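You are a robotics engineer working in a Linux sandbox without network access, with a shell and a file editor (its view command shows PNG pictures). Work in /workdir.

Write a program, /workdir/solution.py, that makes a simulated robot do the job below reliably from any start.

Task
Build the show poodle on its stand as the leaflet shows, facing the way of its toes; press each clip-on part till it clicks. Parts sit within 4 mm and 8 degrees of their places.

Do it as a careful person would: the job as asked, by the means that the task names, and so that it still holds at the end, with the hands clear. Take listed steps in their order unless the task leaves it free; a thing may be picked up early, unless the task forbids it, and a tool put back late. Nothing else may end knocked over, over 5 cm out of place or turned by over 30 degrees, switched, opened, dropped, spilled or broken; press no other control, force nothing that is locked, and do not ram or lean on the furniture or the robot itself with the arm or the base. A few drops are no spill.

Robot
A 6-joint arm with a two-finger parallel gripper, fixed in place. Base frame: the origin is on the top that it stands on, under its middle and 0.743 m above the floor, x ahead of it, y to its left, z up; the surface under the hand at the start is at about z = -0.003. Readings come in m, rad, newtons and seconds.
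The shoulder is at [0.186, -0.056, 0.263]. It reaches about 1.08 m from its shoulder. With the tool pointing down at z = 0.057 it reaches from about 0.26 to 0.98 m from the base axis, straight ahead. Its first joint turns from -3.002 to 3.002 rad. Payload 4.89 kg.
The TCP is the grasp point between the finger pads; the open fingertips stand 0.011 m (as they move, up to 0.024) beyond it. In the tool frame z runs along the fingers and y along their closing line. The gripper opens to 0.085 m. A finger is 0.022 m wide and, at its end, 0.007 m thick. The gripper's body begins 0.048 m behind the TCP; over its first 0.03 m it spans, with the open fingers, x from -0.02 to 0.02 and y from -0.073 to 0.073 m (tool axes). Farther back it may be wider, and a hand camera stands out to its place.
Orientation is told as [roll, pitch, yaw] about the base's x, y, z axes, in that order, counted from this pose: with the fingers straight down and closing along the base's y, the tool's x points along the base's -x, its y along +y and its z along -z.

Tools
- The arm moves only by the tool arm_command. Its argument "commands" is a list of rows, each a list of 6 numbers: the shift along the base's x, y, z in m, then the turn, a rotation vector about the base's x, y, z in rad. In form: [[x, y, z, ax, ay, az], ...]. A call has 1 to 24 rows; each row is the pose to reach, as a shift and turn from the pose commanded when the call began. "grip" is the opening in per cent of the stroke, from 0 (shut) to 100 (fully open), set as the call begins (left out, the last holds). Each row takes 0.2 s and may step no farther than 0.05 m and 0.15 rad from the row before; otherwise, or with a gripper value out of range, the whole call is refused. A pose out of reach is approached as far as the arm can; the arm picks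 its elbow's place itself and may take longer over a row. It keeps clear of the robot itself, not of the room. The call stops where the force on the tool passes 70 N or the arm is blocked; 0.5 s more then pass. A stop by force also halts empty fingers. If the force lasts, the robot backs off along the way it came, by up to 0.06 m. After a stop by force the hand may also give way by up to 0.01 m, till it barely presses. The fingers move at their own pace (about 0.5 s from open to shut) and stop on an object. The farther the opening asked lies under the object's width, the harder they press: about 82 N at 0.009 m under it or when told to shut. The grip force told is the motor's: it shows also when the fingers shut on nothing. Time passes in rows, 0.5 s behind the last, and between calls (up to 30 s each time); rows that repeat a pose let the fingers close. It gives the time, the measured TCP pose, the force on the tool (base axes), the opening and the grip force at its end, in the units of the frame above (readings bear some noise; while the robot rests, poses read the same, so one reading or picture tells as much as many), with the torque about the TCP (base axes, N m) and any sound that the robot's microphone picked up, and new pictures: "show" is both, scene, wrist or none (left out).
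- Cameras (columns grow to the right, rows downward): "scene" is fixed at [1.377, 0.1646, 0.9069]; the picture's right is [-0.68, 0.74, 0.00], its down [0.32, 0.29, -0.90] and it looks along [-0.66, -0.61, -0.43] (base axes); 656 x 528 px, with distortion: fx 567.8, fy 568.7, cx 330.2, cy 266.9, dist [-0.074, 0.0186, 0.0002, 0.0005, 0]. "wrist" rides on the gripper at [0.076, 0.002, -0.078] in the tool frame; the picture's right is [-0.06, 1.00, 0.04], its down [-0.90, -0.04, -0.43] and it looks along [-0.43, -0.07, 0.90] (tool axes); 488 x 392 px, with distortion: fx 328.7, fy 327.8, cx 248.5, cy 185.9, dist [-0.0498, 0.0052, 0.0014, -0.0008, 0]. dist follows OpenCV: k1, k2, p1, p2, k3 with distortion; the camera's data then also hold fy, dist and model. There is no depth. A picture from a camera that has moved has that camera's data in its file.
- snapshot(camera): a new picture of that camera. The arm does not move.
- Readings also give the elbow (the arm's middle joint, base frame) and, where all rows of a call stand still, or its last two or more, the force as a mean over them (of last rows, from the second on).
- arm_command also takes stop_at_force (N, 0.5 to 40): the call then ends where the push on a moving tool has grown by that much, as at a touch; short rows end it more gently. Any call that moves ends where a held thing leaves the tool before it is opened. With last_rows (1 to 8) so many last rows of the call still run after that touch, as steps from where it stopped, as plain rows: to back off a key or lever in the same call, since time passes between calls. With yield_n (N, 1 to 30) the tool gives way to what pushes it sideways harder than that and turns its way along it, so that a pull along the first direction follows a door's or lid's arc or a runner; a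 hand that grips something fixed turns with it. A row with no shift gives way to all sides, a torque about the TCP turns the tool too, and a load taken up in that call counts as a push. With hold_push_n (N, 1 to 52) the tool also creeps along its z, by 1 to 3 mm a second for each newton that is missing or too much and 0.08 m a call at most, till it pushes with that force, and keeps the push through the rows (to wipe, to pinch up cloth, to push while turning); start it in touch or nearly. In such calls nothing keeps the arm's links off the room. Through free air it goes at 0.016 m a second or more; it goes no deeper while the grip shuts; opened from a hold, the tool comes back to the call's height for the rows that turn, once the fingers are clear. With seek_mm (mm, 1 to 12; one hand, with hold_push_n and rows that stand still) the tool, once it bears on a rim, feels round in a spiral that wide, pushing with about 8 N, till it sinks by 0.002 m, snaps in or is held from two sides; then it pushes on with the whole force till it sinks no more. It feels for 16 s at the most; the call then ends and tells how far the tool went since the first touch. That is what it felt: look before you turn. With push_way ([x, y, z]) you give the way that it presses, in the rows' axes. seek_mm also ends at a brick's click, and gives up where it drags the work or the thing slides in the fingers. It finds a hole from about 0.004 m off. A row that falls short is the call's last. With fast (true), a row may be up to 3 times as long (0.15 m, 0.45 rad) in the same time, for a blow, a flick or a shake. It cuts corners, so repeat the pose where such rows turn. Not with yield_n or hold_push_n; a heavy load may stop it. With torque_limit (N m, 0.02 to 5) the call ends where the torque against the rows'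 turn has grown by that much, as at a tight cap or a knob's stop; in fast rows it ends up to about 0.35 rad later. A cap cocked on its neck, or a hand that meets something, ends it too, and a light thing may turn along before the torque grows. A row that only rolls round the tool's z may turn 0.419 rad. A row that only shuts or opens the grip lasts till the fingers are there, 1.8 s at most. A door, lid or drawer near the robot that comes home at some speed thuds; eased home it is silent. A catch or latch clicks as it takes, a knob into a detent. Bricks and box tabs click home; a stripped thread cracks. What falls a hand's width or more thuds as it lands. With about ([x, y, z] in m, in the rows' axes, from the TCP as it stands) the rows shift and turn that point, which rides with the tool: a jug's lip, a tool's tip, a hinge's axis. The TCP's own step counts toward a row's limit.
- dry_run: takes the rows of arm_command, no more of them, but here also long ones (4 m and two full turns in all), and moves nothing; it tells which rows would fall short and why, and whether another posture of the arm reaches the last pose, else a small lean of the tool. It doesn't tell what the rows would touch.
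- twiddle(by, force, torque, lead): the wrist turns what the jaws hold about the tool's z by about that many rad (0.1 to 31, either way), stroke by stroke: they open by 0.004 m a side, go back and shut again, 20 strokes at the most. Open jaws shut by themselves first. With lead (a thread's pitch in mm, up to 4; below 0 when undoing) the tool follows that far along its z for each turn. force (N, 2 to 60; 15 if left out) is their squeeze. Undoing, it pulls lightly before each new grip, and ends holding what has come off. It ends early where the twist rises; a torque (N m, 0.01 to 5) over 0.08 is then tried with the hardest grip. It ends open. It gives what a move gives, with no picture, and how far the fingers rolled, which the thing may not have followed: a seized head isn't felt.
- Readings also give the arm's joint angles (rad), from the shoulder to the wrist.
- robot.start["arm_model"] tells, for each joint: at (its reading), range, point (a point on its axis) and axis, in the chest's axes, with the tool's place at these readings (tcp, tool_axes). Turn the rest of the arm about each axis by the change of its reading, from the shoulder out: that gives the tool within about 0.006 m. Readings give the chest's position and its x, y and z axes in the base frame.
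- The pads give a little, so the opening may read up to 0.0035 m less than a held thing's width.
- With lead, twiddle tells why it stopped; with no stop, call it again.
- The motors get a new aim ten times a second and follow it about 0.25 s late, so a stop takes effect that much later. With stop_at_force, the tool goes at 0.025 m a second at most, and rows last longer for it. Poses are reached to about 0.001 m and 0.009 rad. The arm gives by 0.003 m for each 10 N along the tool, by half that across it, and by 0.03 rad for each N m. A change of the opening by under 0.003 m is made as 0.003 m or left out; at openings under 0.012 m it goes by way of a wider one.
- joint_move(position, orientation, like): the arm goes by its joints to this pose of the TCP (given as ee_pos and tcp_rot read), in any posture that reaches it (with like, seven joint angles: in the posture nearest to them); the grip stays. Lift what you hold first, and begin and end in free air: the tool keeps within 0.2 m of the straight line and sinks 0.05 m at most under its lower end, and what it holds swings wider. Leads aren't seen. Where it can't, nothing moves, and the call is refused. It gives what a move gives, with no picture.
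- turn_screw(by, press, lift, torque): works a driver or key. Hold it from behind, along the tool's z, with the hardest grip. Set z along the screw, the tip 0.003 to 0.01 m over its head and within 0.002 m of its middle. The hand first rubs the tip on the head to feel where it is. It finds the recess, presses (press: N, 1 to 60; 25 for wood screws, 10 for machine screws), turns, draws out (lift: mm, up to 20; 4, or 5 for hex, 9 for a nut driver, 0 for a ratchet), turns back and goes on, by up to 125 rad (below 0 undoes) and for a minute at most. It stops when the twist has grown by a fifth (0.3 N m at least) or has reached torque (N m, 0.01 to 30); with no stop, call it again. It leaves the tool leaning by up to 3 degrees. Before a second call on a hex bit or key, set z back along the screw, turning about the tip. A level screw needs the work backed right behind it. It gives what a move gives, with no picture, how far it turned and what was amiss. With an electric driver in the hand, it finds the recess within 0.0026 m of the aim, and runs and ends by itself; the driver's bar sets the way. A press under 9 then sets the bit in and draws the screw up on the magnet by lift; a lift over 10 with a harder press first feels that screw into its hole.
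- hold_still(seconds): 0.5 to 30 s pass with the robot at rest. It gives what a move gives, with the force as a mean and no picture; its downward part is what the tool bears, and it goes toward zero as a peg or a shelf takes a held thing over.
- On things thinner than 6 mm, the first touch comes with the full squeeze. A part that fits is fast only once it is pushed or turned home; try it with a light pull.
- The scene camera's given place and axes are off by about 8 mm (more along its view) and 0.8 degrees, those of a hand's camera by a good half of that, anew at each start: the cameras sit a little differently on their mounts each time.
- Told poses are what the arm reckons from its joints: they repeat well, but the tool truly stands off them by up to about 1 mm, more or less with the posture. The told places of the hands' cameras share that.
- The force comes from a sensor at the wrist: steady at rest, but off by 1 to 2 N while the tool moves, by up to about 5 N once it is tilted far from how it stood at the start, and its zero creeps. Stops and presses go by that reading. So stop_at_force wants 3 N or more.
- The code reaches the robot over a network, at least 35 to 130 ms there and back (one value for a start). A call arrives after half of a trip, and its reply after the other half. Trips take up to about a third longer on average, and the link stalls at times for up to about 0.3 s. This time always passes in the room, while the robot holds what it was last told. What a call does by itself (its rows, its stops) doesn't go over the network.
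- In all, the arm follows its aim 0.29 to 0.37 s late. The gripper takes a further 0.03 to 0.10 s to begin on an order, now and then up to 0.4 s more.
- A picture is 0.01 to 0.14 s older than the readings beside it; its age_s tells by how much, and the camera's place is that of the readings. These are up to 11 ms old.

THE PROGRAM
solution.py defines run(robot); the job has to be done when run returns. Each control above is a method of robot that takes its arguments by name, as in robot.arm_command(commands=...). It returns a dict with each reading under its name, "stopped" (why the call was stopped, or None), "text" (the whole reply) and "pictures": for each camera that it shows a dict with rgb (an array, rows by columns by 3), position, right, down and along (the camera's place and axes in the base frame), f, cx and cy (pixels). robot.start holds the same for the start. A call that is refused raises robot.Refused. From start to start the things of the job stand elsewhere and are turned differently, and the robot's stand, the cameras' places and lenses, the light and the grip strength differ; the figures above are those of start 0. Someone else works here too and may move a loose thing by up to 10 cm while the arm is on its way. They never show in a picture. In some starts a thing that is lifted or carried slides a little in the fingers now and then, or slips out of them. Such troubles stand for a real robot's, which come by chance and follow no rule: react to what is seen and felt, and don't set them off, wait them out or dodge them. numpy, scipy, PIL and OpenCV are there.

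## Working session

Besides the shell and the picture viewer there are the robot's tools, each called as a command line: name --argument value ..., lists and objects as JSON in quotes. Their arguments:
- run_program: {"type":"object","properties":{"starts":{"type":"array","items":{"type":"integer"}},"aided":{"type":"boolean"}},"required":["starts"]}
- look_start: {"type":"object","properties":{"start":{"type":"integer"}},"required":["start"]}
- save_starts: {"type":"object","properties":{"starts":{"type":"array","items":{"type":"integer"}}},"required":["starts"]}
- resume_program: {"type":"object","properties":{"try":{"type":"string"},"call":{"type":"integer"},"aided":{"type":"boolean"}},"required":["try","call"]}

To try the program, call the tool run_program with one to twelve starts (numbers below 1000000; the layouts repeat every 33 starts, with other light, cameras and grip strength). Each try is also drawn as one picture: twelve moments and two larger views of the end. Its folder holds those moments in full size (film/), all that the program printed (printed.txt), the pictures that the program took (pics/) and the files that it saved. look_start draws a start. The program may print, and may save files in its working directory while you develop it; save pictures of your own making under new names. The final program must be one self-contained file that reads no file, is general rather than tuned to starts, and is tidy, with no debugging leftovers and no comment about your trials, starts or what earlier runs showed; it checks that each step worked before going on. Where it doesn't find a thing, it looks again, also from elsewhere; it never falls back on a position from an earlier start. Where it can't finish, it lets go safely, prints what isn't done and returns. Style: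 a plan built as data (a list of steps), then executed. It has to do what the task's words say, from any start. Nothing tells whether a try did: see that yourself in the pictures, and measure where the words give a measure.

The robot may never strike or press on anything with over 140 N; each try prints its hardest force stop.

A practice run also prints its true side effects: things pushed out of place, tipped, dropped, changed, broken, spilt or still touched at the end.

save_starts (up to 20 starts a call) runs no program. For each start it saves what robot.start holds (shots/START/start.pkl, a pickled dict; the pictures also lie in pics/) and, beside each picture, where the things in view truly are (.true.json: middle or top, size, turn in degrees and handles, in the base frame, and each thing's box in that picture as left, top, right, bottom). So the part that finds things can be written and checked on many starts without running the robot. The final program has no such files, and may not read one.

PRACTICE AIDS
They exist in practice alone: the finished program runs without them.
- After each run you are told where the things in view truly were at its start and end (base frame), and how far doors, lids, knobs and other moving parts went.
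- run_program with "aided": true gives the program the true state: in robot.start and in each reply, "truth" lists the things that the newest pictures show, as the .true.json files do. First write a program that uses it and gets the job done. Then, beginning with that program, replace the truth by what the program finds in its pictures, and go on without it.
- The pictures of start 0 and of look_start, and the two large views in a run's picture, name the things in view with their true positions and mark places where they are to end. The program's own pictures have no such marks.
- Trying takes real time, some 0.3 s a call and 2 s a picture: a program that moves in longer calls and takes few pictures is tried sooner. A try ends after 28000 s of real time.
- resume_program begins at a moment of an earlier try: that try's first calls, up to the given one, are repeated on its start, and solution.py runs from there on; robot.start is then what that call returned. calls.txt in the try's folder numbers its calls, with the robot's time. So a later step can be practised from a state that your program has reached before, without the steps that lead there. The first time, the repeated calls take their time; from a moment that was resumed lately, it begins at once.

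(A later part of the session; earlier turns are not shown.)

View /tmp/m.png

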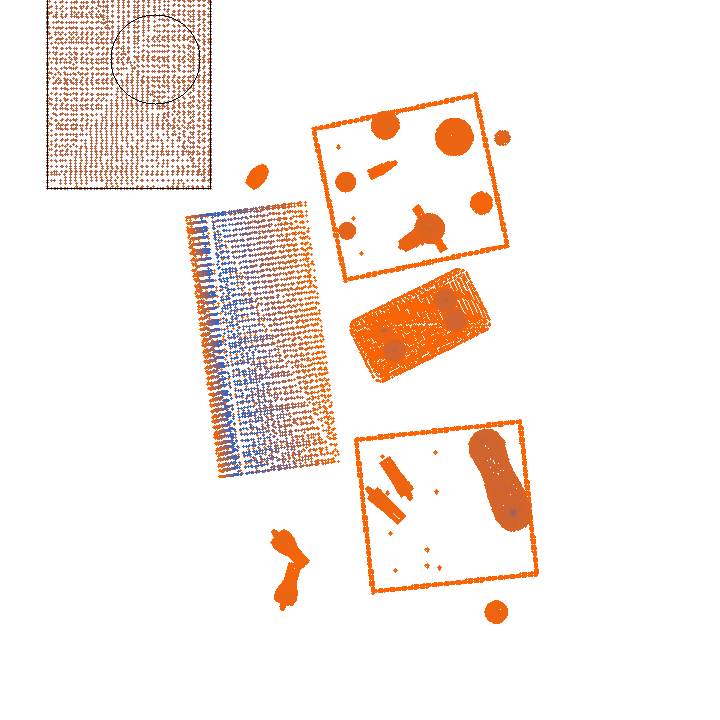

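```bash
cd /workdir && wc -l src/*.py && cat dev/build.sh && ls runs | tail -20
```

```text
   100 src/00_head.py
    46 src/10_solids.py
   165 src/15_parts.py
   229 src/20_vision.py
    63 src/30_mats.py
   266 src/32_find.py
    84 src/40_kin.py
    46 src/42_hand.py
   139 src/44_room.py
   246 src/46_arm.py
   250 src/50_survey.py
   592 src/60_build.py
  2226 total
#!/bin/bash
# usage: build.sh final | build.sh [LAST] [RUN STEP]
cd /workdir
if [ "$1" = final ]; then cat src/*.py > solution.py; exit; fi
R=None; [ -n "$2" ] && R="('$2',$3)" && python3 -c "import pickle;print('resume call',pickle.load(open('runs/$2/state$3.pkl','rb'))['n'])"
(cat src/*.py; echo; echo "LAST=${1:-18}; RESUME=$R"; echo 'HOOKS=r"""'; cat dev/hooks.py $EXTRA; echo '"""'; cat dev/debug.py) > solution.py
python3 -c "import solution"
046_start3015
046_start3016
046_start3017
046_start3018
046_start3019
046_start3020
046_start3021
046_start3022
046_start3023
046_start3024
046_start3025
046_start3026
049_start3023
050_start3023
051_start3017
051_start3020
051_start3023
051_start3025
x1
x30
```

```bash
cd /workdir && cat src/00_head.py src/10_solids.py src/15_parts.py
```

```text
"""Builds the show poodle on its stand, as its leaflet shows.

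The hand camera surveys the bench and is calibrated on what it sees. Parts are found by fitting
the outlines of their shapes to the pictures. A part that lies is first stood up on a free spot;
then it is taken from above, measured in the hand, set on its pin and pressed home.
"""
import itertools
from collections import namedtuple
from contextlib import suppress
from functools import cached_property

import cv2
import numpy as np
from scipy import ndimage
from scipy.spatial import ConvexHull, cKDTree
from scipy.spatial.transform import Rotation

MM = 0.001
EX, EY, EZ = np.eye(3)
TOOL_DOWN = np.diag([-1.0, 1.0, -1.0])


class Trouble(Exception):
    """Something did not work out; it may be tried again."""


class Lost(Exception):
    """Something that the job needs is nowhere to be seen."""


def best_first(entries):
    """Tuples that begin with a score, sorted."""
    return sorted(entries, key=lambda entry: -entry[0])


# ---------------------------------------------------------------------------------- geometry

def unit(v):
    v = np.asarray(v, float)
    return v / np.maximum(length(v), 1e-12)[..., None]


def length(v):
    return np.sqrt(np.einsum("...i,...i", v, v))


def turn(rotvec):
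    return Rotation.from_rotvec(rotvec).as_matrix()


def rotvec_of(matrix):
    return Rotation.from_matrix(matrix).as_rotvec()


def heading(angle):
    return np.array([np.cos(angle), np.sin(angle), 0.0])


def bearing(v):
    return float(np.arctan2(v[1], v[0]))


def angle_between(a, b):
    return float(np.arccos(np.clip(unit(a) @ unit(b), -1, 1)))


def swing(a, b):
    """The shortest rotation that takes direction a to direction b."""
    axis = np.cross(a, b)
    if length(axis) < 1e-9:
        axis = np.cross(a, EX if abs(unit(a)[0]) < 0.9 else EY)
    return turn(unit(axis) * angle_between(a, b))


class Pose:
    """A rigid transform."""

    def __init__(self, p=(0, 0, 0), R=None):
        self.p = np.array(p, float)
        self.R = np.eye(3) if R is None else np.array(R, float)

    def __matmul__(self, other):
        return Pose(self.p + self.R @ other.p, self.R @ other.R)

    def __call__(self, points):
        return np.asarray(points) @ self.R.T + self.p

    def inverse(self):
        return Pose(-self.R.T @ self.p, self.R.T)

    def shifted(self, shift):
        return Pose(self.p + shift, self.R)

    def matches(self, other):
        return length(self.p - other.p) < 1e-5 and np.abs(self.R - other.R).max() < 1e-5

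    def towards(self, other, share):
        return Pose(self.p + share * (other.p - self.p), turn(share * rotvec_of(other.R @ self.R.T)) @ self.R)


# ------------------------------------------------------------------------------------ shapes

class Piece:
    """A convex piece of a shape, given in mm. With `facing` it is the flat mouth of a bore."""

    def __init__(self, points, colour, facing=None):
        self.points = np.asarray(points, float) * MM
        self.colour = colour
        self.facing = facing
        self.centre = (self.points.min(0) + self.points.max(0)) / 2
        self.radius = length(self.points - self.centre).max()

    @cached_property
    def planes(self):
        return np.unique(ConvexHull(self.points).equations.round(6), axis=0)


def lathe(profile, colour, at=(0, 0, 0), axis=EZ, facing=None, sides=32):
    """A turned piece from its (height, radius) pairs."""
    angles = np.arange(sides) * 2 * np.pi / sides
    rings = [np.c_[r * np.cos(angles), r * np.sin(angles), np.full(sides, z)] for z, r in profile]
    return Piece(np.vstack(rings) @ swing(EZ, axis).T + at, colour, facing)


def ball(radius, half_height, middle, colour, low=-np.inf, high=np.inf, at=(0, 0, 0), rings=11):
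    """A spheroid round height `middle`, cut off at the heights `low` and `high`."""
    ends = np.arcsin(np.clip((np.array([low, high]) - middle) / half_height, -0.999, 0.999))
    return lathe([(middle + half_height * np.sin(a), radius * np.cos(a)) for a in np.linspace(*ends, rings)], colour, at)


def pin(radius, low, high, colour="steel", at=(0, 0, 0)):
    return lathe([(low, radius), (high - radius, radius), (high, radius / 2)], colour, at, sides=16)


def mouth(radius, height, side):
    return lathe([(height, radius)], "bore", facing=side * EZ)


def block(xs, ys, zs, colour):
    return Piece(list(itertools.product(xs, ys, zs)), colour)


def joined(pieces):
    return Piece(np.vstack([piece.points for piece in pieces]) / MM, pieces[0].colour)


class Kind:
    """A sort of part: upright, its axis is z and its underside lies at z = 0.

    grip: height (mm) at which it is taken; aside: how far (mm) off the pads' middle; leans: angles
    (degrees) of its axis in its ways of resting; clips: whether it clicks; reversible: whether it is
    alike at both ends. Where it is not round, jaws: closing directions (degrees); tumbles: its ways
    of lying after a fall, as lean and bearing (degrees) of its upper side, to be mirrored in y.
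    """

    def __init__(self, name, pieces, grip=0, leans=(0,), aside=0, clips=False, reversible=False, jaws=None, tumbles=()):
        self.name, self.pieces, self.grip, self.aside = name, pieces, grip * MM, aside * MM
        self.leans, self.clips, self.reversible, self.jaws, self.tumbles = leans, clips, reversible, jaws, tumbles
        self.colour = pieces[0].colour
        self.soft = self.colour == "yellow"
        self.bead = self.soft and not reversible  # its outline hardly tells where its bore is
        self.rights_itself = bool(tumbles) or 180 in leans  # when it is let go leaning
        self.points = np.vstack([piece.points for piece in pieces])
        self.centre = (self.points.min(0) + self.points.max(0)) / 2
        self.radius = length(self.points - self.centre).max()

    @cached_property
    def cloud(self):
        """Points all over the surface, a few mm apart."""
        points, spacing = [], max(2.5 * MM, self.radius / 30)
        for piece in self.pieces:
            if piece.facing is None:
                for a, b, c in piece.points[ConvexHull(piece.points).simplices]:
                    shares = np.linspace(0, 1, int(max(length(b - a), length(c - a), length(c - b)) * 1.5 / spacing) + 2)
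                    u, v = (grid.reshape(-1, 1) for grid in np.meshgrid(shares, shares))
                    points.append(a + u * (b - a) + u * v * (c - b))
        points = np.vstack(points)
        return points[np.unique((points / spacing).round(), axis=0, return_index=True)[1]]


def stand_pieces():
    pieces = [joined([lathe([(3.2, 15), (15, 15)], "plate", (x, y, 0)) for x in (-89.6, 89.6) for y in (-39.7, 39.7)])]
    for x, y in FEET:
        pieces += [lathe([(15, 12), (19.6, 13.8), (30, 9.8), (32.5, 9)], "pink", (x, y, 0)), pin(3, 32.5, 82, at=(x, y, 0))]
        pieces += [ball(5.35, 5.35, 19.3, "pink", at=(x + ahead, y + aside, 0), rings=7)
                   for ahead, aside in ((15.6, 0), (12.8, 7), (12.8, -7))]
    return pieces


def body_pieces():
    sections = [(-83.5, 7, 6, 38), (-80, 15.3, 12.7, 37.5), (-72, 23.5, 19.8, 36.3), (-58, 27.3, 22, 36),
                (-40, 25.8, 20.4, 37.1), (-20, 22.7, 17.6, 38.2), (0, 24.3, 19.9, 36.3), (20, 27.3, 22.5, 34.4),
                (40, 28.6, 23.7, 34.2), (58, 28.3, 23.7, 35), (72, 24.4, 21.2, 35.8), (80, 18, 15, 36.6),
                (85.1, 9.7, 7.5, 37)]
    angles = np.arange(32) * np.pi / 16
    rings = [np.c_[np.full(32, x), wide * np.cos(angles), z + high * np.sin(angles)] for x, wide, high, z in sections]
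    return ([Piece(np.vstack(rings[a:b + 1]), "pink") for a, b in ((6, 12), (5, 6), (4, 5), (0, 4))]
            + [lathe([(0, 10.8), (30, 10.8)], "pink", (x, y, 0)) for x, y in FEET]
            + [lathe([(45, 15), (57.5, 15)], "pink", (58, 0, 0)), pin(3.9, 57.5, 115.5, "post", (58, 0, 0)),
               lathe([(45, 8), (57.5, 8)], "pink", (-68, 0, 0)), pin(2.6, 57.5, 70.5, "post", (-68, 0, 0))])


def head_pieces():
    return [lathe([(0, 14.4), (8.7, 21), (20, 23), (32, 20.2), (39.8, 13.2)], "pink"),
            lathe([(10, 13.4), (52.2, 8.55)], "pink", (0, 0, 15.4), EX), block((-5, 5), (-41, 41), (0, 2.6), "pink"),
            pin(2.6, 39.8, 52), pin(2.6, 2.6, 20.6, at=(0, 36, 0)), pin(2.6, 2.6, 20.6, at=(0, -36, 0)),
            ball(4, 4, 18.4, "steel", at=(53.2, 0, 0), rings=7)]


def leg_pieces(thigh):
    return [lathe(thigh, "pink"), lathe([(0, 8.6), thigh[0]], "pink"), pin(3.6, 62, 74.4, "pink"), mouth(3.4, 0, -1)]


def ring_pieces(outside, bore, height):
    return [outside, mouth(bore, height, 1), mouth(bore, 0, -1)]


FEET = ((-55, 18), (-55, -18), (55, 18), (55, -18))
STAND = Kind("stand", stand_pieces(), jaws=())
CUFF = Kind("ankle cuff", ring_pieces(ball(16.9, 18.3, 14, "yellow", 0, 28), 3.3, 28), 14, (0, 90), reversible=True)
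HIND_LEG = Kind("hind leg", leg_pieces([(27.2, 8.6), (43.5, 15.25), (54.2, 16.6), (62.2, 13.9)]), 50, (0, 82), clips=True)
FORELEG = Kind("foreleg", leg_pieces([(26.4, 8.6), (58.2, 11), (62.1, 10.6)]), 50, (0, 88), clips=True)
BODY = Kind("body", body_pieces(), 36, jaws=(90, -90), tumbles=[(103, 90)])
NECK = Kind("neck", ring_pieces(lathe([(0, 11), (42, 11)], "pink"), 4.35, 42), 25, (0, 90), reversible=True)
MANE = Kind("mane ring", ring_pieces(ball(29.15, 16.75, 11, "yellow", 0, 22), 11.5, 22), 11, reversible=True)
COLLAR = Kind("collar", ring_pieces(lathe([(0, 16.55), (11, 16.55)], "red"), 11.5, 11), 7, (0, 90), reversible=True)
HEAD = Kind("head", head_pieces(), 20, clips=True, jaws=(63, -63, 117, -117),
            tumbles=[(134, 120), (134, 57), (103, 34), (65, 15)])
EAR = Kind("ear", [ball(12.1, 21.9, 16.4, "yellow", 0), mouth(3, 0, -1)], 18, (0, 88), aside=4, clips=True)
TOPKNOT = Kind("topknot", [ball(21.4, 16.1, 12, "yellow", 0), mouth(3, 0, -1)], 12, (0, 180), clips=True)
TAIL = Kind("tail", [lathe([(0, 7.05), (19.7, 6.6), (36, 5.1)], "pink"), pin(2.6, 36, 47), mouth(3, 0, -1)], 21, (0, 91),
            clips=True)
POMPOM = Kind("pompom", [ball(14.6, 14.2, 10.65, "yellow", 0), mouth(3, 0, -1)], 10.65, (0, 180), clips=True)
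BASE_PLATE = Kind("the robot's base plate", [block((-120, 150), (-215, 215), (67, 100), "steel")])


class Thing:
    """A part of some kind, at a pose and in the kit's size."""

    def __init__(self, kind, pose, scale=1.0):
        self.kind, self.pose, self.scale = kind, pose, scale
        self.pieces = kind.pieces

    def at(self, pose):
        return Thing(self.kind, pose, self.scale)

    def world(self, points):
        return self.pose(np.asarray(points) * self.scale)

    def local(self, points):
        return self.pose.inverse()(points) / self.scale

    @property
    def centre(self):
        return self.world(self.kind.centre)

    @property
    def axis(self):
        return self.pose.R[:, 2]

    @property
    def cloud(self):
        return self.world(self.kind.cloud)

    def nudge(self, shift, rotvec=(0, 0, 0), growth=0.0):
        centre, R = self.centre + shift, turn(rotvec) @ self.pose.R
        self.scale += growth
        self.pose = Pose(centre - R @ self.kind.centre * self.scale, R)

    def squash(self, way, width):
        """Flattens the outline along `way`, as fingers that are `width` apart do to a soft part."""
        way = self.pose.R.T @ way
        share = np.clip(1 - width / (np.ptp(self.kind.points @ way) * self.scale), 0, 0.12)
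        self.pieces = [Piece((piece.points - share * np.outer((piece.points - self.kind.centre) @ way, way)) / MM,
                             piece.colour, piece.facing) for piece in self.kind.pieces]

    def shows_in(self, view):
        return bool(view.holds(view.project(self.world(self.kind.points[::8]))).any())

    def overlaps(self, other, eye):
        a, b = self.centre - eye, other.centre - eye
        return angle_between(a, b) < 1.2 * (self.kind.radius / length(a) + other.kind.radius / length(b))

    def contains(self, points, margin=0.0):
        local = self.local(points)
        inside = np.zeros(len(local), bool)
        for piece in self.pieces:
            near = length(local - piece.centre) < piece.radius + margin
            if piece.facing is None and near.any():
                inside[near] |= (local[near] @ piece.planes[:, :3].T + piece.planes[:, 3]).max(1) < margin
        return inside


class Group(Thing):
    """Several things as one, in the frame of the first."""

    def __init__(self, members):
        first = members[0]
        pieces = [Piece(first.local(thing.world(piece.points)) / MM, piece.colour)
                  for thing in members for piece in thing.pieces if piece.facing is None]
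        super().__init__(Kind("group", pieces), first.pose, first.scale)
        self.members = members

    def take_along(self):
        """Moves the members to where the group now is."""
        before = self.members[0].pose
        change = Pose(self.pose.p, turn(rotvec_of(self.pose.R @ before.R.T))) @ Pose(-before.p)
        for thing in self.members:
            thing.pose = change @ thing.pose
```

```bash
cd /workdir && cat src/60_build.py
```

```text
# ----------------------------------------------------------------------------------- building

# A step puts a part on `seat` (mm, in the frame of the part `carrier`). It meets its pin `entry` mm
# above the seat, and is clear of everything `clear` mm above it.
Step = namedtuple("Step", "kind carrier seat entry clear")

PLAN = [
    *[Step(CUFF, STAND, (x, y, 32.5), 49.5, 49.5) for x, y in FEET],
    *[Step(HIND_LEG, STAND, (x, y, 60.5), 21.5, 21.5) for x, y in FEET[:2]],
    *[Step(FORELEG, STAND, (x, y, 60.5), 21.5, 21.5) for x, y in FEET[2:]],
    Step(BODY, STAND, (0, 0, 122.5), 12.5, 12.5),
    Step(NECK, BODY, (58, 0, 57.5), 58, 58),
    Step(MANE, BODY, (58, 0, 57.5), 42, 58),
    Step(COLLAR, BODY, (58, 0, 79.5), 20, 36),
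    Step(HEAD, BODY, (58, 0, 99.5), 16, 16),
    *[Step(EAR, HEAD, (0, y, 2.6), 18, 40) for y in (36, -36)],
    Step(TOPKNOT, HEAD, (0, 0, 39.8), 12.2, 12.2),
    Step(TAIL, BODY, (-68, 0, 57.5), 13, 13),
    Step(POMPOM, TAIL, (0, 0, 36), 11, 11),
]
CARRIERS = {step.carrier for step in PLAN}

# stages: how often the part must be put down before it can be fitted; swivel: how the shutting fingers move it;
# ready: the tool's pose before it closes in.
Grasp = namedtuple("Grasp", "merit tool width stages swivel opening ready", defaults=(None, None))
FIT_SLANT, STAND_SLANT = np.radians([33, 78])  # at most, between the fingers and a part's axis, to fit it or stand it up
CLIP_FORCE, SEAT_FORCE = 61.0, 7.0
MAX_SLIP = 4.5 * MM  # a part that has slid farther in the fingers is put down and taken anew


def jaw_frames(thing, aside):
    """Tool axes for taking the thing, each with the point to take it at and a handicap."""
    kind, axis = thing.kind, thing.axis
    point = thing.world(kind.grip * EZ)
    if kind.jaws and axis[2] > 0.8:
        lines = [(thing.pose.R @ turn(roll * EX) @ heading(np.radians(jaw)), point, 6 * abs(roll))
                 for jaw in kind.jaws for roll in (0, 0.25, -0.25, 0.5, -0.5)]
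    elif kind.jaws:
        ahead = thing.pose.R[:, 0]
        lines = [np.cos(roll) * heading(bearing(ahead) + angle) + np.sin(roll) * EZ
                 for angle in np.arange(24) * np.pi / 12 for roll in (0, 0.2, -0.2, 0.4, -0.4, 0.55, -0.55, 0.7, -0.7)]
        lines = [(line, point, abs(line[2])) for line in lines if abs(line @ ahead) < np.cos(np.radians(kind.jaws[0] - 6))]
    elif abs(axis[2]) > 0.8:
        lines = [(line, point + (kind.aside + aside) * np.cross(line, axis), aside / MM)
                 for line in (thing.pose.R @ heading(angle) for angle in np.arange(24) * np.pi / 12)]
    else:
        level = unit(np.cross(axis, EZ))
        lines = [(side * turn(roll * axis) @ level, point + offset * MM * axis, 5 * abs(roll) + 0.7 * abs(offset) ** 0.5)
                 for side in (1, -1) for roll in (0, 0.2, -0.2, 0.4, -0.4)
                 for offset in (0, 6, -6, -26, -38, -44) if offset * MM > -0.9 * kind.grip]
        lines += [(side * axis, thing.centre + offset * MM * level, 2 + 0.3 * abs(offset))
                  for side in (1, -1) for offset in (0, 3.5, -3.5, 7, -7)]
    for line, place, handicap in lines:
        down = -axis if axis[2] > 0.8 else unit(line * line[2] - EZ)
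        for pitch in np.radians([0, 12, -12, 20, -20, 25, -25, 31, -31, 38, -38, 46, -46, 53, -53, 61, -61]):
            z = turn(pitch * line) @ unit(down - line * (down @ line))
            yield np.c_[np.cross(line, z), line, z], place, handicap


def grasps(lying, arm, yaw=0.0, height=0.0, aside=0.0):
    """Ways to take a thing, the best first: with room round the fingers, and fit to set it upright.

    With `yaw`, the fingers come askew, at this `height` on its axis; unless the thing is soft, they
    turn it by that much as they shut. With `aside`, they take an upright thing nearer the pads' edge.
    """
    kind, obstacles, found = lying.kind, arm.room.obstacles(lying), []
    pivot = lying.world(height * EZ)
    askew = Pose(pivot, turn(yaw * EZ)) @ Pose(-pivot)
    swivel = Pose() if kind.soft else askew
    thing, faced = lying.at(swivel @ lying.pose), lying.at(askew @ lying.pose)
    cloud, before = thing.cloud, lying.cloud
    if yaw and not kind.soft and thing.contains(obstacles.points, -MM).any():
        return []
    for R, point, handicap in jaw_frames(faced, aside):
        if yaw and (abs(R[:, 1] @ faced.axis) > 0.5 or length(point - pivot) > 0.01):
            continue
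        slant, local = angle_between(R[:, 2], -thing.axis), (cloud - point) @ R
        handicap += (8 * abs(yaw) + 1.5 * angle_between(R[:, 2], -EZ) ** 2 + 3 * min(slant, FIT_SLANT)
                     + 1.5 * min(slant, 1.4) ** 2 + 10 * max(slant - (1.2 if kind.rights_itself else 2), 0))
        for depth in MM * np.array([9, 6, 3.5, 1.5]):
            low, high = pinched(local, depth)
            width = min(high - low, STROKE)
            tool = Pose(point + R[:, 2] * (depth - tip_reach(width)), R)
            effort = arm.effort(tool, slack=0)
            if effort == np.inf:
                continue
            lift = max(1.2 * MM - obstacles.above(tool, width, obstacles.floor)[0], 0) / max(-R[2, 2], 0.1)
            if lift > 3 * MM or width > STROKE - 0.005 or (kind.jaws and abs(low + high) > 3 * MM):
                continue
            tool, depth = backed_off(tool, lift), depth - lift
            pads, rest = obstacles.above(thing.pose.inverse() @ tool, width + 0.01, lambda points: 0)
            can_stand = pads > 0.5 * MM and rest > 4 * MM and slant < STAND_SLANT
            stages = 0 if slant < FIT_SLANT and can_stand else 1 if can_stand else 2
            merit = -handicap - 5 * stages - 0.1 * (9 - depth / MM) - 0.4 * max(3.5 - depth / MM, 0) - 0.15 * effort
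            found.append(Grasp(merit, tool, width, stages, swivel))
    rated = []
    for grasp in sorted(found, key=lambda grasp: -grasp.merit):
        if len(rated) > 40 and grasp.merit + 8 < max(other.merit for other in rated) - 3:
            break
        shut = obstacles.to_hand(grasp.tool, grasp.width)
        if shut < -4 * MM:
            continue
        back, local = backed_off(grasp.tool, 0.03), grasp.tool.inverse()(before)
        span = 2 * np.abs(pinched(local, tip_reach(grasp.width))).max()
        spare, opening = max((min(arm.clearance(grasp.tool, gap, obstacles), arm.clearance(back, gap, obstacles),
                                  obstacles.to_points(grasp.tool, gap, before), shut, 4 * MM), gap)
                             for gap in np.minimum(span + MM * np.array([16, 10, 6]), STROKE))
        ready = backed_off(grasp.tool, np.clip(tip_reach(opening) - local[:, 2].min(), 0, 0.045) + 0.012)
        if spare > -4 * MM and arm.effort(ready) < np.inf:
            merit = grasp.merit + 2 * spare / MM + 4 * min(spare / MM, 0)
            rated.append(grasp._replace(merit=merit, opening=opening, ready=ready))
    return sorted(rated, key=lambda grasp: -grasp.merit)


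def approaches(thing):
    """Ways for the fingers to come, the plainest first: (the merit that makes it needless, yaw, height, aside)."""
    kind = thing.kind
    yield np.inf, 0, 0, 0
    if thing.axis[2] > 0.8 and kind.soft and not kind.aside:
        for yaw in np.radians([0, 3, -3, 6, -6]):
            yield -40, yaw, kind.grip, 6 * MM
    if abs(thing.axis[2]) < 0.3 and not kind.jaws:
        heights = [kind.grip] + [kind.grip - 0.038] * (kind.grip > 0.045)
        for pace, enough in ((0.25, -9), (0.06, -40)):
            for yaw, side, height in itertools.product(np.arange(pace, 1.3 if kind.soft else 1.1, pace), (1, -1), heights):
                yield enough - 8 * yaw, side * yaw, height, 0


def shoves(thing, arm):
    """Ways to push a hemmed-in thing into the open with the shut fingers: (first tool pose, shift)."""
    obstacles, cloud = arm.room.obstacles(thing), thing.cloud
    leans = [np.zeros(3)] + [lean * heading(angle) for lean in (0.3, 0.6, 0.75, 0.9) for angle in np.arange(16) * np.pi / 8]
    for least, shift in itertools.product((0, -2 * MM), arm.room.escapes(thing, arm.linkage.base)[:12]):
        way = unit(shift)
        along, aside = ((cloud - thing.centre) @ np.c_[way, np.cross(EZ, way)]).T
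        behind = np.r_[thing.centre[:2], cloud[:, 2].min()] + way * (along[np.abs(aside) < 0.015].min() - 0.015)
        places = [behind + offset * MM * np.cross(EZ, way) + share * np.ptp(cloud[:, 2]) * EZ
                  for offset in (0, 7, -7) for share in (0.3, 0.65)]
        for place, lean, yaw in itertools.product(places, leans, bearing(way) + np.arange(4) * np.pi / 2):
            tool = backed_off(Pose(place, turn(lean) @ turn(yaw * EZ) @ TOOL_DOWN), tip_reach(0))
            if arm.effort(backed_off(tool, 0.035)) < np.inf and all(
                    arm.clearance(tool.shifted(share * shift), 0, obstacles) > least for share in (0, 0.3, 0.6, 1.1)):
                yield tool, shift + 0.005 * way
                break


def backed_off(tool, distance):
    return tool.shifted(-distance * tool.R[:, 2])


def skew(thing, pose):
    """The angle by which a part is off a pose; a round part may be turned any way about its axis."""
    return length(rotvec_of(thing.pose.R @ pose.R.T)) if thing.kind.jaws else angle_between(thing.axis, pose.R[:, 2])


class Builder:
    """Carries out the steps."""

    def __init__(self, robot):
        self.room = Room()
        self.arm = Arm(robot, self.room)
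        self.lookout = Lookout(self.arm, self.room)
        self.failed_grasps, self.laid, self.unclicked = [], [], []

    def merit(self, thing):
        return next((grasp.merit for grasp in self.best_grasps(thing)), -np.inf)

    def overshadowed(self, steps):
        """A loose part that would be hard to take once the model has grown beside it, or None."""
        room, stand = self.room, self.room.built[0]
        late = [step.kind for step in steps if step.carrier is not STAND]
        near = [thing for thing in room.loose if thing.kind in late and length(thing.centre - stand.centre) < 0.22]
        for step in steps:
            room.built.append(Thing(step.kind, room.seat(step), room.scale))
        merits = [self.merit(thing) for thing in near]
        room.built = [stand]
        return next((thing for thing, later in zip(near, merits) if later < -10 and self.merit(thing) > later + 3), None)

    def in_the_way(self, thing):
        """A loose neighbour that makes this part hard to take and is easier to take itself, or None."""
        room, loose = self.room, self.room.loose
        near = [other for other in loose if other is not thing and length(other.centre - thing.centre) < 0.15]
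        merit = self.merit(thing) if near else 0
        if merit > -15:
            return None
        room.loose = [other for other in loose if other not in near]
        grasp = next(self.best_grasps(thing), None)
        room.loose = loose
        if grasp is None or grasp.merit < merit + 8:
            return None
        touched = (other for other in near if clash(thing.at(grasp.swivel @ thing.pose), other)
                   or min(Obstacles.to_points(tool, grasp.opening, other.cloud) for tool in (grasp.tool, grasp.ready)) < 4 * MM)
        return next((other for other in touched if self.merit(other) > merit), None)

    def make_room(self, steps):
        """Puts such parts aside while they can still be taken."""
        for _ in range(8):
            try:
                if self.arm.load:
                    self.set_down()
                self.lookout.find_missing()
                thing = self.overshadowed(steps)
                if thing is None:
                    return
                self.pick(thing, self.lookout.measure(thing))
            except Dropped as dropped:
                self.room.missing.append(dropped.thing)
            except Trouble:
                continue

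    def carry_out(self, step):
        """Takes a part, stands it up if need be, fits it and checks it; tries again where that goes wrong."""
        arm, reason = self.arm, "it could not be brought to its place"
        self.laid.clear()
        for attempt in range(20):
            clicks = arm.clicks
            try:
                try:
                    if arm.load:
                        self.set_down()
                    thing, views = self.choose(step.kind)
                    neighbour = self.in_the_way(thing) if attempt % 8 < 4 else None
                    if neighbour:
                        self.pick(neighbour, self.lookout.measure(neighbour))
                        continue
                    self.pick(thing, views, step)
                    thing = self.fit(step)
                except Dropped as dropped:
                    reason, thing = dropped, dropped.thing
                    arm.grip(arm.gap + 0.03)
                    arm.follow([backed_off(arm.pose, 0.05)], 0.01)
                if thing and self.confirm(step, thing, clicks):
                    return
            except Trouble as trouble:
                reason = trouble
        raise Trouble(f"{step.kind.name}: {reason}")

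    def choose(self, kind):
        """A loose part of this kind, freshly measured, with its pictures."""
        for _ in range(6):
            self.lookout.find_missing()
            parts = [thing for thing in self.room.loose if thing.kind is kind] or self.lookout.find_any(kind)
            if not parts:
                break
            thing = min(parts, key=self.awkwardness)
            views = self.lookout.measure(thing)
            if views:
                return thing, views
        raise Lost(f"no {kind.name} was found")

    def awkwardness(self, thing):
        space = self.room.obstacles(thing).tree.query(thing.cloud)[0].min()
        return length(thing.centre) - 10 * min(space, 0.03) - (thing.axis[2] > 0.9) - 10 * thing.centre[2]

    def best_grasps(self, thing, step=None):
        """The grasps in order of merit; those that failed before, or do not suit the step, drop back."""
        options = []
        for enough, *approach in approaches(thing):
            if all(grasp.merit < enough for grasp in options):
                options += [grasp._replace(merit=grasp.merit - 10 * sum(
                    length(tool.p - grasp.tool.p) < 5 * MM and np.abs(np.diag(tool.R.T @ grasp.tool.R)).min() > 0.96
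                    for tool in self.failed_grasps)) for grasp in grasps(thing, self.arm, *approach)[:150]]
        while options:
            options.sort(key=lambda grasp: grasp.merit)
            grasp = options.pop()
            load = thing.at(grasp.tool.inverse() @ thing.pose)
            if step and not grasp.stages and not self.seatings(step, load, grasp.width, 12):
                options.append(grasp._replace(merit=grasp.merit - 5, stages=1))
            else:
                yield grasp

    def shove(self, thing):
        """Pushes a hemmed-in part into the open; tells whether there was a way to."""
        arm = self.arm
        for tool, shift in itertools.islice(shoves(thing, arm), 10):
            if arm.travel(backed_off(tool, 0.035), 0):
< truncated lines 277-304 >
...ted(seen.centre - thing.centre)
        thing.pose = seen.pose
        if not self.close_on(thing, grasp, goal):
            self.failed_grasps.append(goal)
            arm.grip(grasp.opening)
            arm.follow([grasp.ready], 0.01)
            raise Trouble("the fingers did not get hold of it")
        self.failed_grasps.clear()
        self.room.loose.remove(thing)
        arm.load = thing.at(arm.pose.inverse() @ grasp.swivel @ thing.pose)
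        arm.load.nudge(-EY * np.mean(pinched(arm.load.cloud, tip_reach(arm.gap))))
        arm.follow([arm.pose.shifted(0.016 * EZ)], 0.006)
        arm.rise(arm.pose.p[2] + 0.02, 0.015)
        self.check_load()

    def check_load(self, rise=0.0):
        """Measures the held part and gives the picture; if it has slid, the hand rises and the try is given up."""
        view = self.arm.picture()
        if self.lookout.measure_load(view) > MAX_SLIP:
            self.arm.shift(rise * EZ)
            raise Trouble("it slid in the fingers")
        return view

    def close_on(self, thing, grasp, goal):
        """Brings the open fingers round the part and shuts them; tells whether they hold it."""
        arm = self.arm
        if not (arm.feel_to(goal, 0.004, 6) and arm.settle(goal, 0.8 * MM)):
            return False
        arm.grip(grasp.width - 0.011)
        if thing.kind.soft and arm.reading["grasp_force"] < 9:
            arm.grip(grasp.width - 0.0145)
        return -4 < (grasp.width - arm.gap) / MM < (14 if thing.kind.soft else 6) and arm.reading["grasp_force"] > 5

    def let_go(self, opening):
        """Opens the fingers and draws the hand back from the part; gives the part."""
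        arm = self.arm
        thing, arm.load = arm.load.at(arm.held.pose), None
        arm.grip(opening)
        arm.follow([backed_off(arm.pose, 0.048)], 0.01)
        return thing

    def placings(self, load, gap, poses, rise):
        """Those of a held part's poses that leave room for the hand: (pose, opening), the best first."""
        arm, obstacles, rated = self.arm, self.room.obstacles(), []
        opening = min(max(gap, np.ptp(pinched(load.cloud, tip_reach(gap)))) + 0.01, STROKE)
        for pose in poses:
            tool = pose @ load.pose.inverse()
            effort = max(arm.effort(tool), arm.effort(tool.shifted(rise * EZ)), arm.effort(backed_off(tool, 0.05)))
            spare = min(obstacles.to_hand(tool, gap), 8 * MM) if effort < np.inf else 0
            for at in (tool, tool.shifted(rise * EZ), backed_off(tool, 0.025), backed_off(tool, 0.05)):
                if spare > 0:
                    spare = min(spare, arm.clearance(at, opening, obstacles))
            if spare > 0:
                rated.append((spare / MM - 0.4 * effort, pose, opening))
        return [entry[1:] for entry in best_first(rated)]

    def seatings(self, step, load, gap, turns):
        yaws = [0] if step.kind.jaws else np.arange(turns) * 2 * np.pi / turns
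        seat = self.room.seat(step) @ Pose(R=np.eye(3) if step.kind.jaws else turn(-EZ * bearing(load.pose.R[1])))
        return self.placings(load, gap, [seat @ Pose(R=turn(yaw * EZ)) for yaw in yaws], step.clear * MM * load.scale + 0.015)

    def resting_poses(self, lean, drop):
        """Free places for the held part with its axis at this lean, `drop` over the ground: (pose, opening)."""
        arm, load = self.arm, self.arm.load
        aslant = abs(float(load.axis[1]))
        for level in [np.cross(load.axis, EY)] * (aslant < 0.97) + [EZ - load.axis[2] * load.axis] * (aslant > 0.2):
            up = np.cos(lean) * load.axis - np.sin(lean) * unit(level) * np.copysign(1, level[2])
            rest = load.at(Pose(R=swing(up, EZ) @ load.pose.R))
            rest.nudge(-np.r_[rest.centre[:2], rest.cloud[:, 2].min() - drop])
            spots = self.room.free_places(rest, arm.pose.p, arm.linkage.base)
            best = (self.placings(load, arm.gap, poses, 0.025)[:8 if lean or load.kind.jaws else 3] for poses in spots)
            yield from itertools.islice(itertools.chain.from_iterable(best), 10)

    def is_handy(self, thing, leaning):
        """Whether a part put down like this could be taken well again; it is not laid twice the same way."""
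        if leaning and thing.kind.tumbles:
            return True
        if leaning and any(length(old.centre - thing.centre) < 0.03 and old.axis @ thing.axis > 0.6 for old in self.laid):
            return False
        return any(grasp.stages <= leaning for grasp in grasps(thing, self.arm)[:1])

    def resting_places(self):
        """Where to put the held part down: as upright as the grasp allows, and where it can be taken well again."""
        load, kind = self.arm.load, self.arm.load.kind
        leans = (0, 15, 25, 32, 37, 44, 52, 65, 75, 85, 100, 120, 150, 180) if kind.rights_itself else kind.leans
        for drop in (0, 0.004, 0.012):
            awkward = []
            for lean in np.radians(leans):
                for pose, opening in self.resting_poses(lean, drop):
                    if self.is_handy(load.at(pose), lean > 0):
                        yield pose, opening
                    else:
                        awkward.append((pose, opening))
            yield from awkward

    def set_down(self):
        """Puts the held part on a free spot."""
        arm = self.arm
        for pose, opening in itertools.islice(self.resting_places(), 15):
            above = pose.shifted(0.025 * EZ) @ arm.load.pose.inverse()
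            if arm.travel(above):
                slip = self.lookout.measure_load(arm.picture())
                if MAX_SLIP < slip < np.inf:
                    raise Trouble("it slid in the fingers")
                tool = self.tool_for(pose) if pose.R[2, 2] > 0.99 else pose @ arm.load.pose.inverse()
                if arm.feel_to(tool.shifted(4 * MM * EZ), 0.004, 5) or slip == np.inf:
                    arm.follow([tool.shifted(-1.5 * MM * EZ)], 0.001, stop_at_force=3)
                    self.laid += [arm.held] * (not arm.load.kind.rights_itself)
                    self.room.loose.append(self.let_go(opening))
                    return
                arm.follow([above], 0.01)
        raise Trouble("there is no place to put it down")

    def tool_for(self, seat):
        """The tool pose that brings the held part to the seat; a round part keeps its turn."""
        held = self.arm.held
        R = seat.R if held.kind.jaws else swing(held.axis, seat.R[:, 2]) @ held.pose.R
        return Pose(seat.p, R) @ self.arm.load.pose.inverse()

    def fit(self, step):
        """Sets the held part on its pin, pushes it home and gives it; None if this grasp does not allow that."""
        arm, clear = self.arm, step.clear * MM * self.room.scale + 0.015
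        opening = self.hover(step, clear) if angle_between(arm.load.axis, -EZ) < FIT_SLANT + 0.1 else None
        if opening is None:
            return None
        for _ in range(3):
            home = self.align(step)
            idle = arm.force
            if self.thread(step, home, idle):
                arm.push(idle, CLIP_FORCE if step.kind.clips else SEAT_FORCE, home.p[2] - 0.007)
                arm.ease(idle)
                return self.let_go(opening)
            arm.follow([arm.pose.shifted((home.p[2] + clear - arm.pose.p[2]) * EZ)], 0.005)
            self.sight()
        raise Trouble("it would not go onto its pin")

    def hover(self, step, height):
        """Brings the held part to this height over its seat; gives the opening to let go with, or None."""
        arm = self.arm
        for looked in (False, True):
            opening = next((opening for pose, opening in self.seatings(step, arm.load, arm.gap, 36)[:8]
                            if arm.travel(pose.shifted(height * EZ) @ arm.load.pose.inverse())), None)
            if opening is None or self.sight() or looked:
                break
            arm.shift(0.04 * EZ)
            self.lookout.find_model()
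        return opening

    def sight(self):
        """Measures the held part and the model in one picture; False if the model is hidden or has been moved."""
        view = self.check_load(0.04)
        return self.lookout.measure_model([view], [self.arm.held])

    def align(self, step):
        """Brings the held part's bore just over its pin, by sight; gives the tool's pose for the seated part."""
        arm, entry = self.arm, step.entry * MM * self.room.scale
        arm.settle(self.tool_for(self.room.seat(step)).shifted((entry + 0.005) * EZ), 0.5 * MM)
        self.sight()
        home = self.tool_for(self.room.seat(step))
        arm.settle(home.shifted((entry + 0.003) * EZ), 0.5 * MM)
        return home

    def thread(self, step, home, idle):
        """Slides the held part down its pin, feeling for the bore if need be; tells whether it is on the pin."""
        arm, entry = self.arm, step.entry * MM * self.room.scale
        if not arm.feel_to(home.shifted((entry - 0.006) * EZ), 0.0015, 6) and arm.pose.p[2] - home.p[2] > entry - 0.0035:
            arm.rest(4, hold_push_n=8, seek_mm=4, push_way=[0, 0, -1])
        for tries_left in (2, 1, 0):
            arm.ease(idle)
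            above = arm.pose.p[2] - home.p[2]
            if above < 0.007:
                return True
            if tries_left:
                arm.follow([arm.pose.shifted((0.002 - above) * EZ)], 0.003, stop_at_force=12)
        self.check_load(entry + 0.03)
        return above < entry - 0.003

    def confirm(self, step, thing, clicks):
        """Looks whether the part that left the hand sits in its place, and presses it if it has not clicked."""
        room = self.room
        room.loose.append(thing)
        for presses_left in (2, 1, 0):
            if length((thing.pose.p - room.seat(step).p)[:2]) > 0.015 or not self.lookout.measure_seated(thing, step):
                room.lose(thing)
                return False
            seat = room.seat(step)
            off = thing.pose.p - seat.p
            if self.arm.clicks > clicks if step.kind.clips else length(off) < 0.003 and skew(thing, seat) < 0.1:
                break
            if not step.kind.clips or length(off[:2]) > 0.004 or angle_between(thing.axis, EZ) > 0.15:
                return False
            if presses_left:
                self.press_on(thing)
        else:
            self.unclicked.append(step.kind.name)
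        yaw = bearing(thing.pose.R[:, 0]) if step.kind.jaws else 0
        thing.pose = Pose(thing.pose.p, turn(yaw * EZ)) if step.kind in CARRIERS else seat
        room.loose.remove(thing)
        room.built.append(thing)
        return True

    def come_down(self, place, yaws, gap, obstacles):
        """Lowers the open fingers round a place of the model, tips level with it; gives the idle force, or None."""
        arm = self.arm
        tools = [place @ Pose(tip_reach(0) * EZ, turn(yaw * EZ) @ TOOL_DOWN) for yaw in yaws]
        rated = [(min(arm.clearance(tool, gap, obstacles), 0.01), tool) for tool in tools]
        for _, tool in best_first((spare - MM * arm.effort(tool), tool) for spare, tool in rated if spare > -MM):
            if arm.travel(tool.shifted(0.05 * EZ), gap):
                idle = arm.force
                arm.settle(tool.shifted(0.03 * EZ), 0.5 * MM)
                if arm.feel_to(tool, 0.004, 6):
                    return idle
                arm.shift(0.04 * EZ)
        return None

    def press_on(self, thing):
        """Presses on a seated part with the fingertips, shut round any pin on its top; tells whether it clicked."""
        arm, clicks = self.arm, self.arm.clicks
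        top = Pose(thing.world((thing.pieces[0].points[:, 2].max() + 3 * MM) * EZ))
        idle = self.come_down(top, np.arange(16) * np.pi / 8, 0.016, self.room.obstacles(thing))
        if idle is not None:
            arm.grip(0)
            arm.push(idle, CLIP_FORCE, arm.pose.p[2] - 0.012)
            arm.ease(idle)
            arm.grip(0.016)
            arm.shift(0.04 * EZ)
        return arm.clicks > clicks

    def straighten_head(self):
        """Turns the head the way of the toes, by closing the fingers on its muzzle where that belongs."""
        arm, room = self.arm, self.room
        head = room.head[0]
        muzzle = Pose(head.pose.p, room.built[0].pose.R) @ Pose(np.array([46, 0, 10]) * MM * room.scale)
        width = 0.022 * room.scale
        gap = min(width + 0.016 + 2.6 * abs(head.local(muzzle.p)[1]), STROKE)
        if self.come_down(muzzle, (0, np.pi), gap, room.obstacles()) is not None:
            arm.grip(width - 0.005)
            arm.grip(width + 0.016)
            arm.shift(0.06 * EZ)

    def inspect(self):
        """Looks the finished model over and straightens its head; gives what is still amiss."""
        room = self.room
        stand = room.built[0]
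        for tries_left in (2, 1, 0):
            views = self.arm.look(stand.world(0.16 * EZ), 0.3, 4, (0.6, 0.9, 1.15), subject=stand)
            if not self.lookout.measure_model(views):
                self.lookout.find_model()
            elif tries_left and angle_between(room.head[0].pose.R[:, 0], stand.pose.R[:, 0]) > np.radians(4):
                self.straighten_head()
            else:
                break
        places, amiss = {STAND: stand}, [f"the {name} did not click" for name in self.unclicked]
        for step, thing in zip(PLAN, room.built[1:]):
            place = places[step.kind] = thing.at(Pose(places[step.carrier].world(np.array(step.seat) * MM), stand.pose.R))
            if step.kind in (NECK, COLLAR):  # these lie hidden under the head
                continue
            adjust([thing], views, ties(2 * MM, 0.02), room.built)
            gain = agreement(thing, views, room.built) - agreement(place, views, room.besides(thing))
            if gain > 0.2 and (length(thing.centre - place.centre) > 4 * MM or skew(thing, place.pose) > np.radians(8)):
                amiss.append(f"the {step.kind.name} is out of place")
        return amiss

    def withdraw(self):
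        """Puts down what the hand holds and takes the hand clear of the bench."""
        arm = self.arm
        with suppress(Trouble):
            if arm.load:
                self.set_down()
        with suppress(Trouble):
            if arm.load:
                arm.follow([arm.pose.shifted(-arm.pose.p[2] * EZ)], 0.005, stop_at_force=5)
                self.let_go(arm.gap + 0.02)
            arm.rise(Lookout.HEIGHT + 0.08)


def run(robot):
    builder, steps = Builder(robot), list(PLAN)
    try:
        builder.lookout.survey([step.kind for step in steps])
        builder.make_room(steps)
        while steps:
            builder.carry_out(steps[0])
            steps.pop(0)
        amiss = builder.inspect()
    except (Trouble, Lost) as trouble:
        amiss = [str(trouble), "still to be fitted: " + (", ".join(step.kind.name for step in steps) or "nothing")]
    builder.withdraw()
    print("Not done: " + "; ".join(amiss) if amiss else "The poodle is built, and every clip-on part has clicked.")
```

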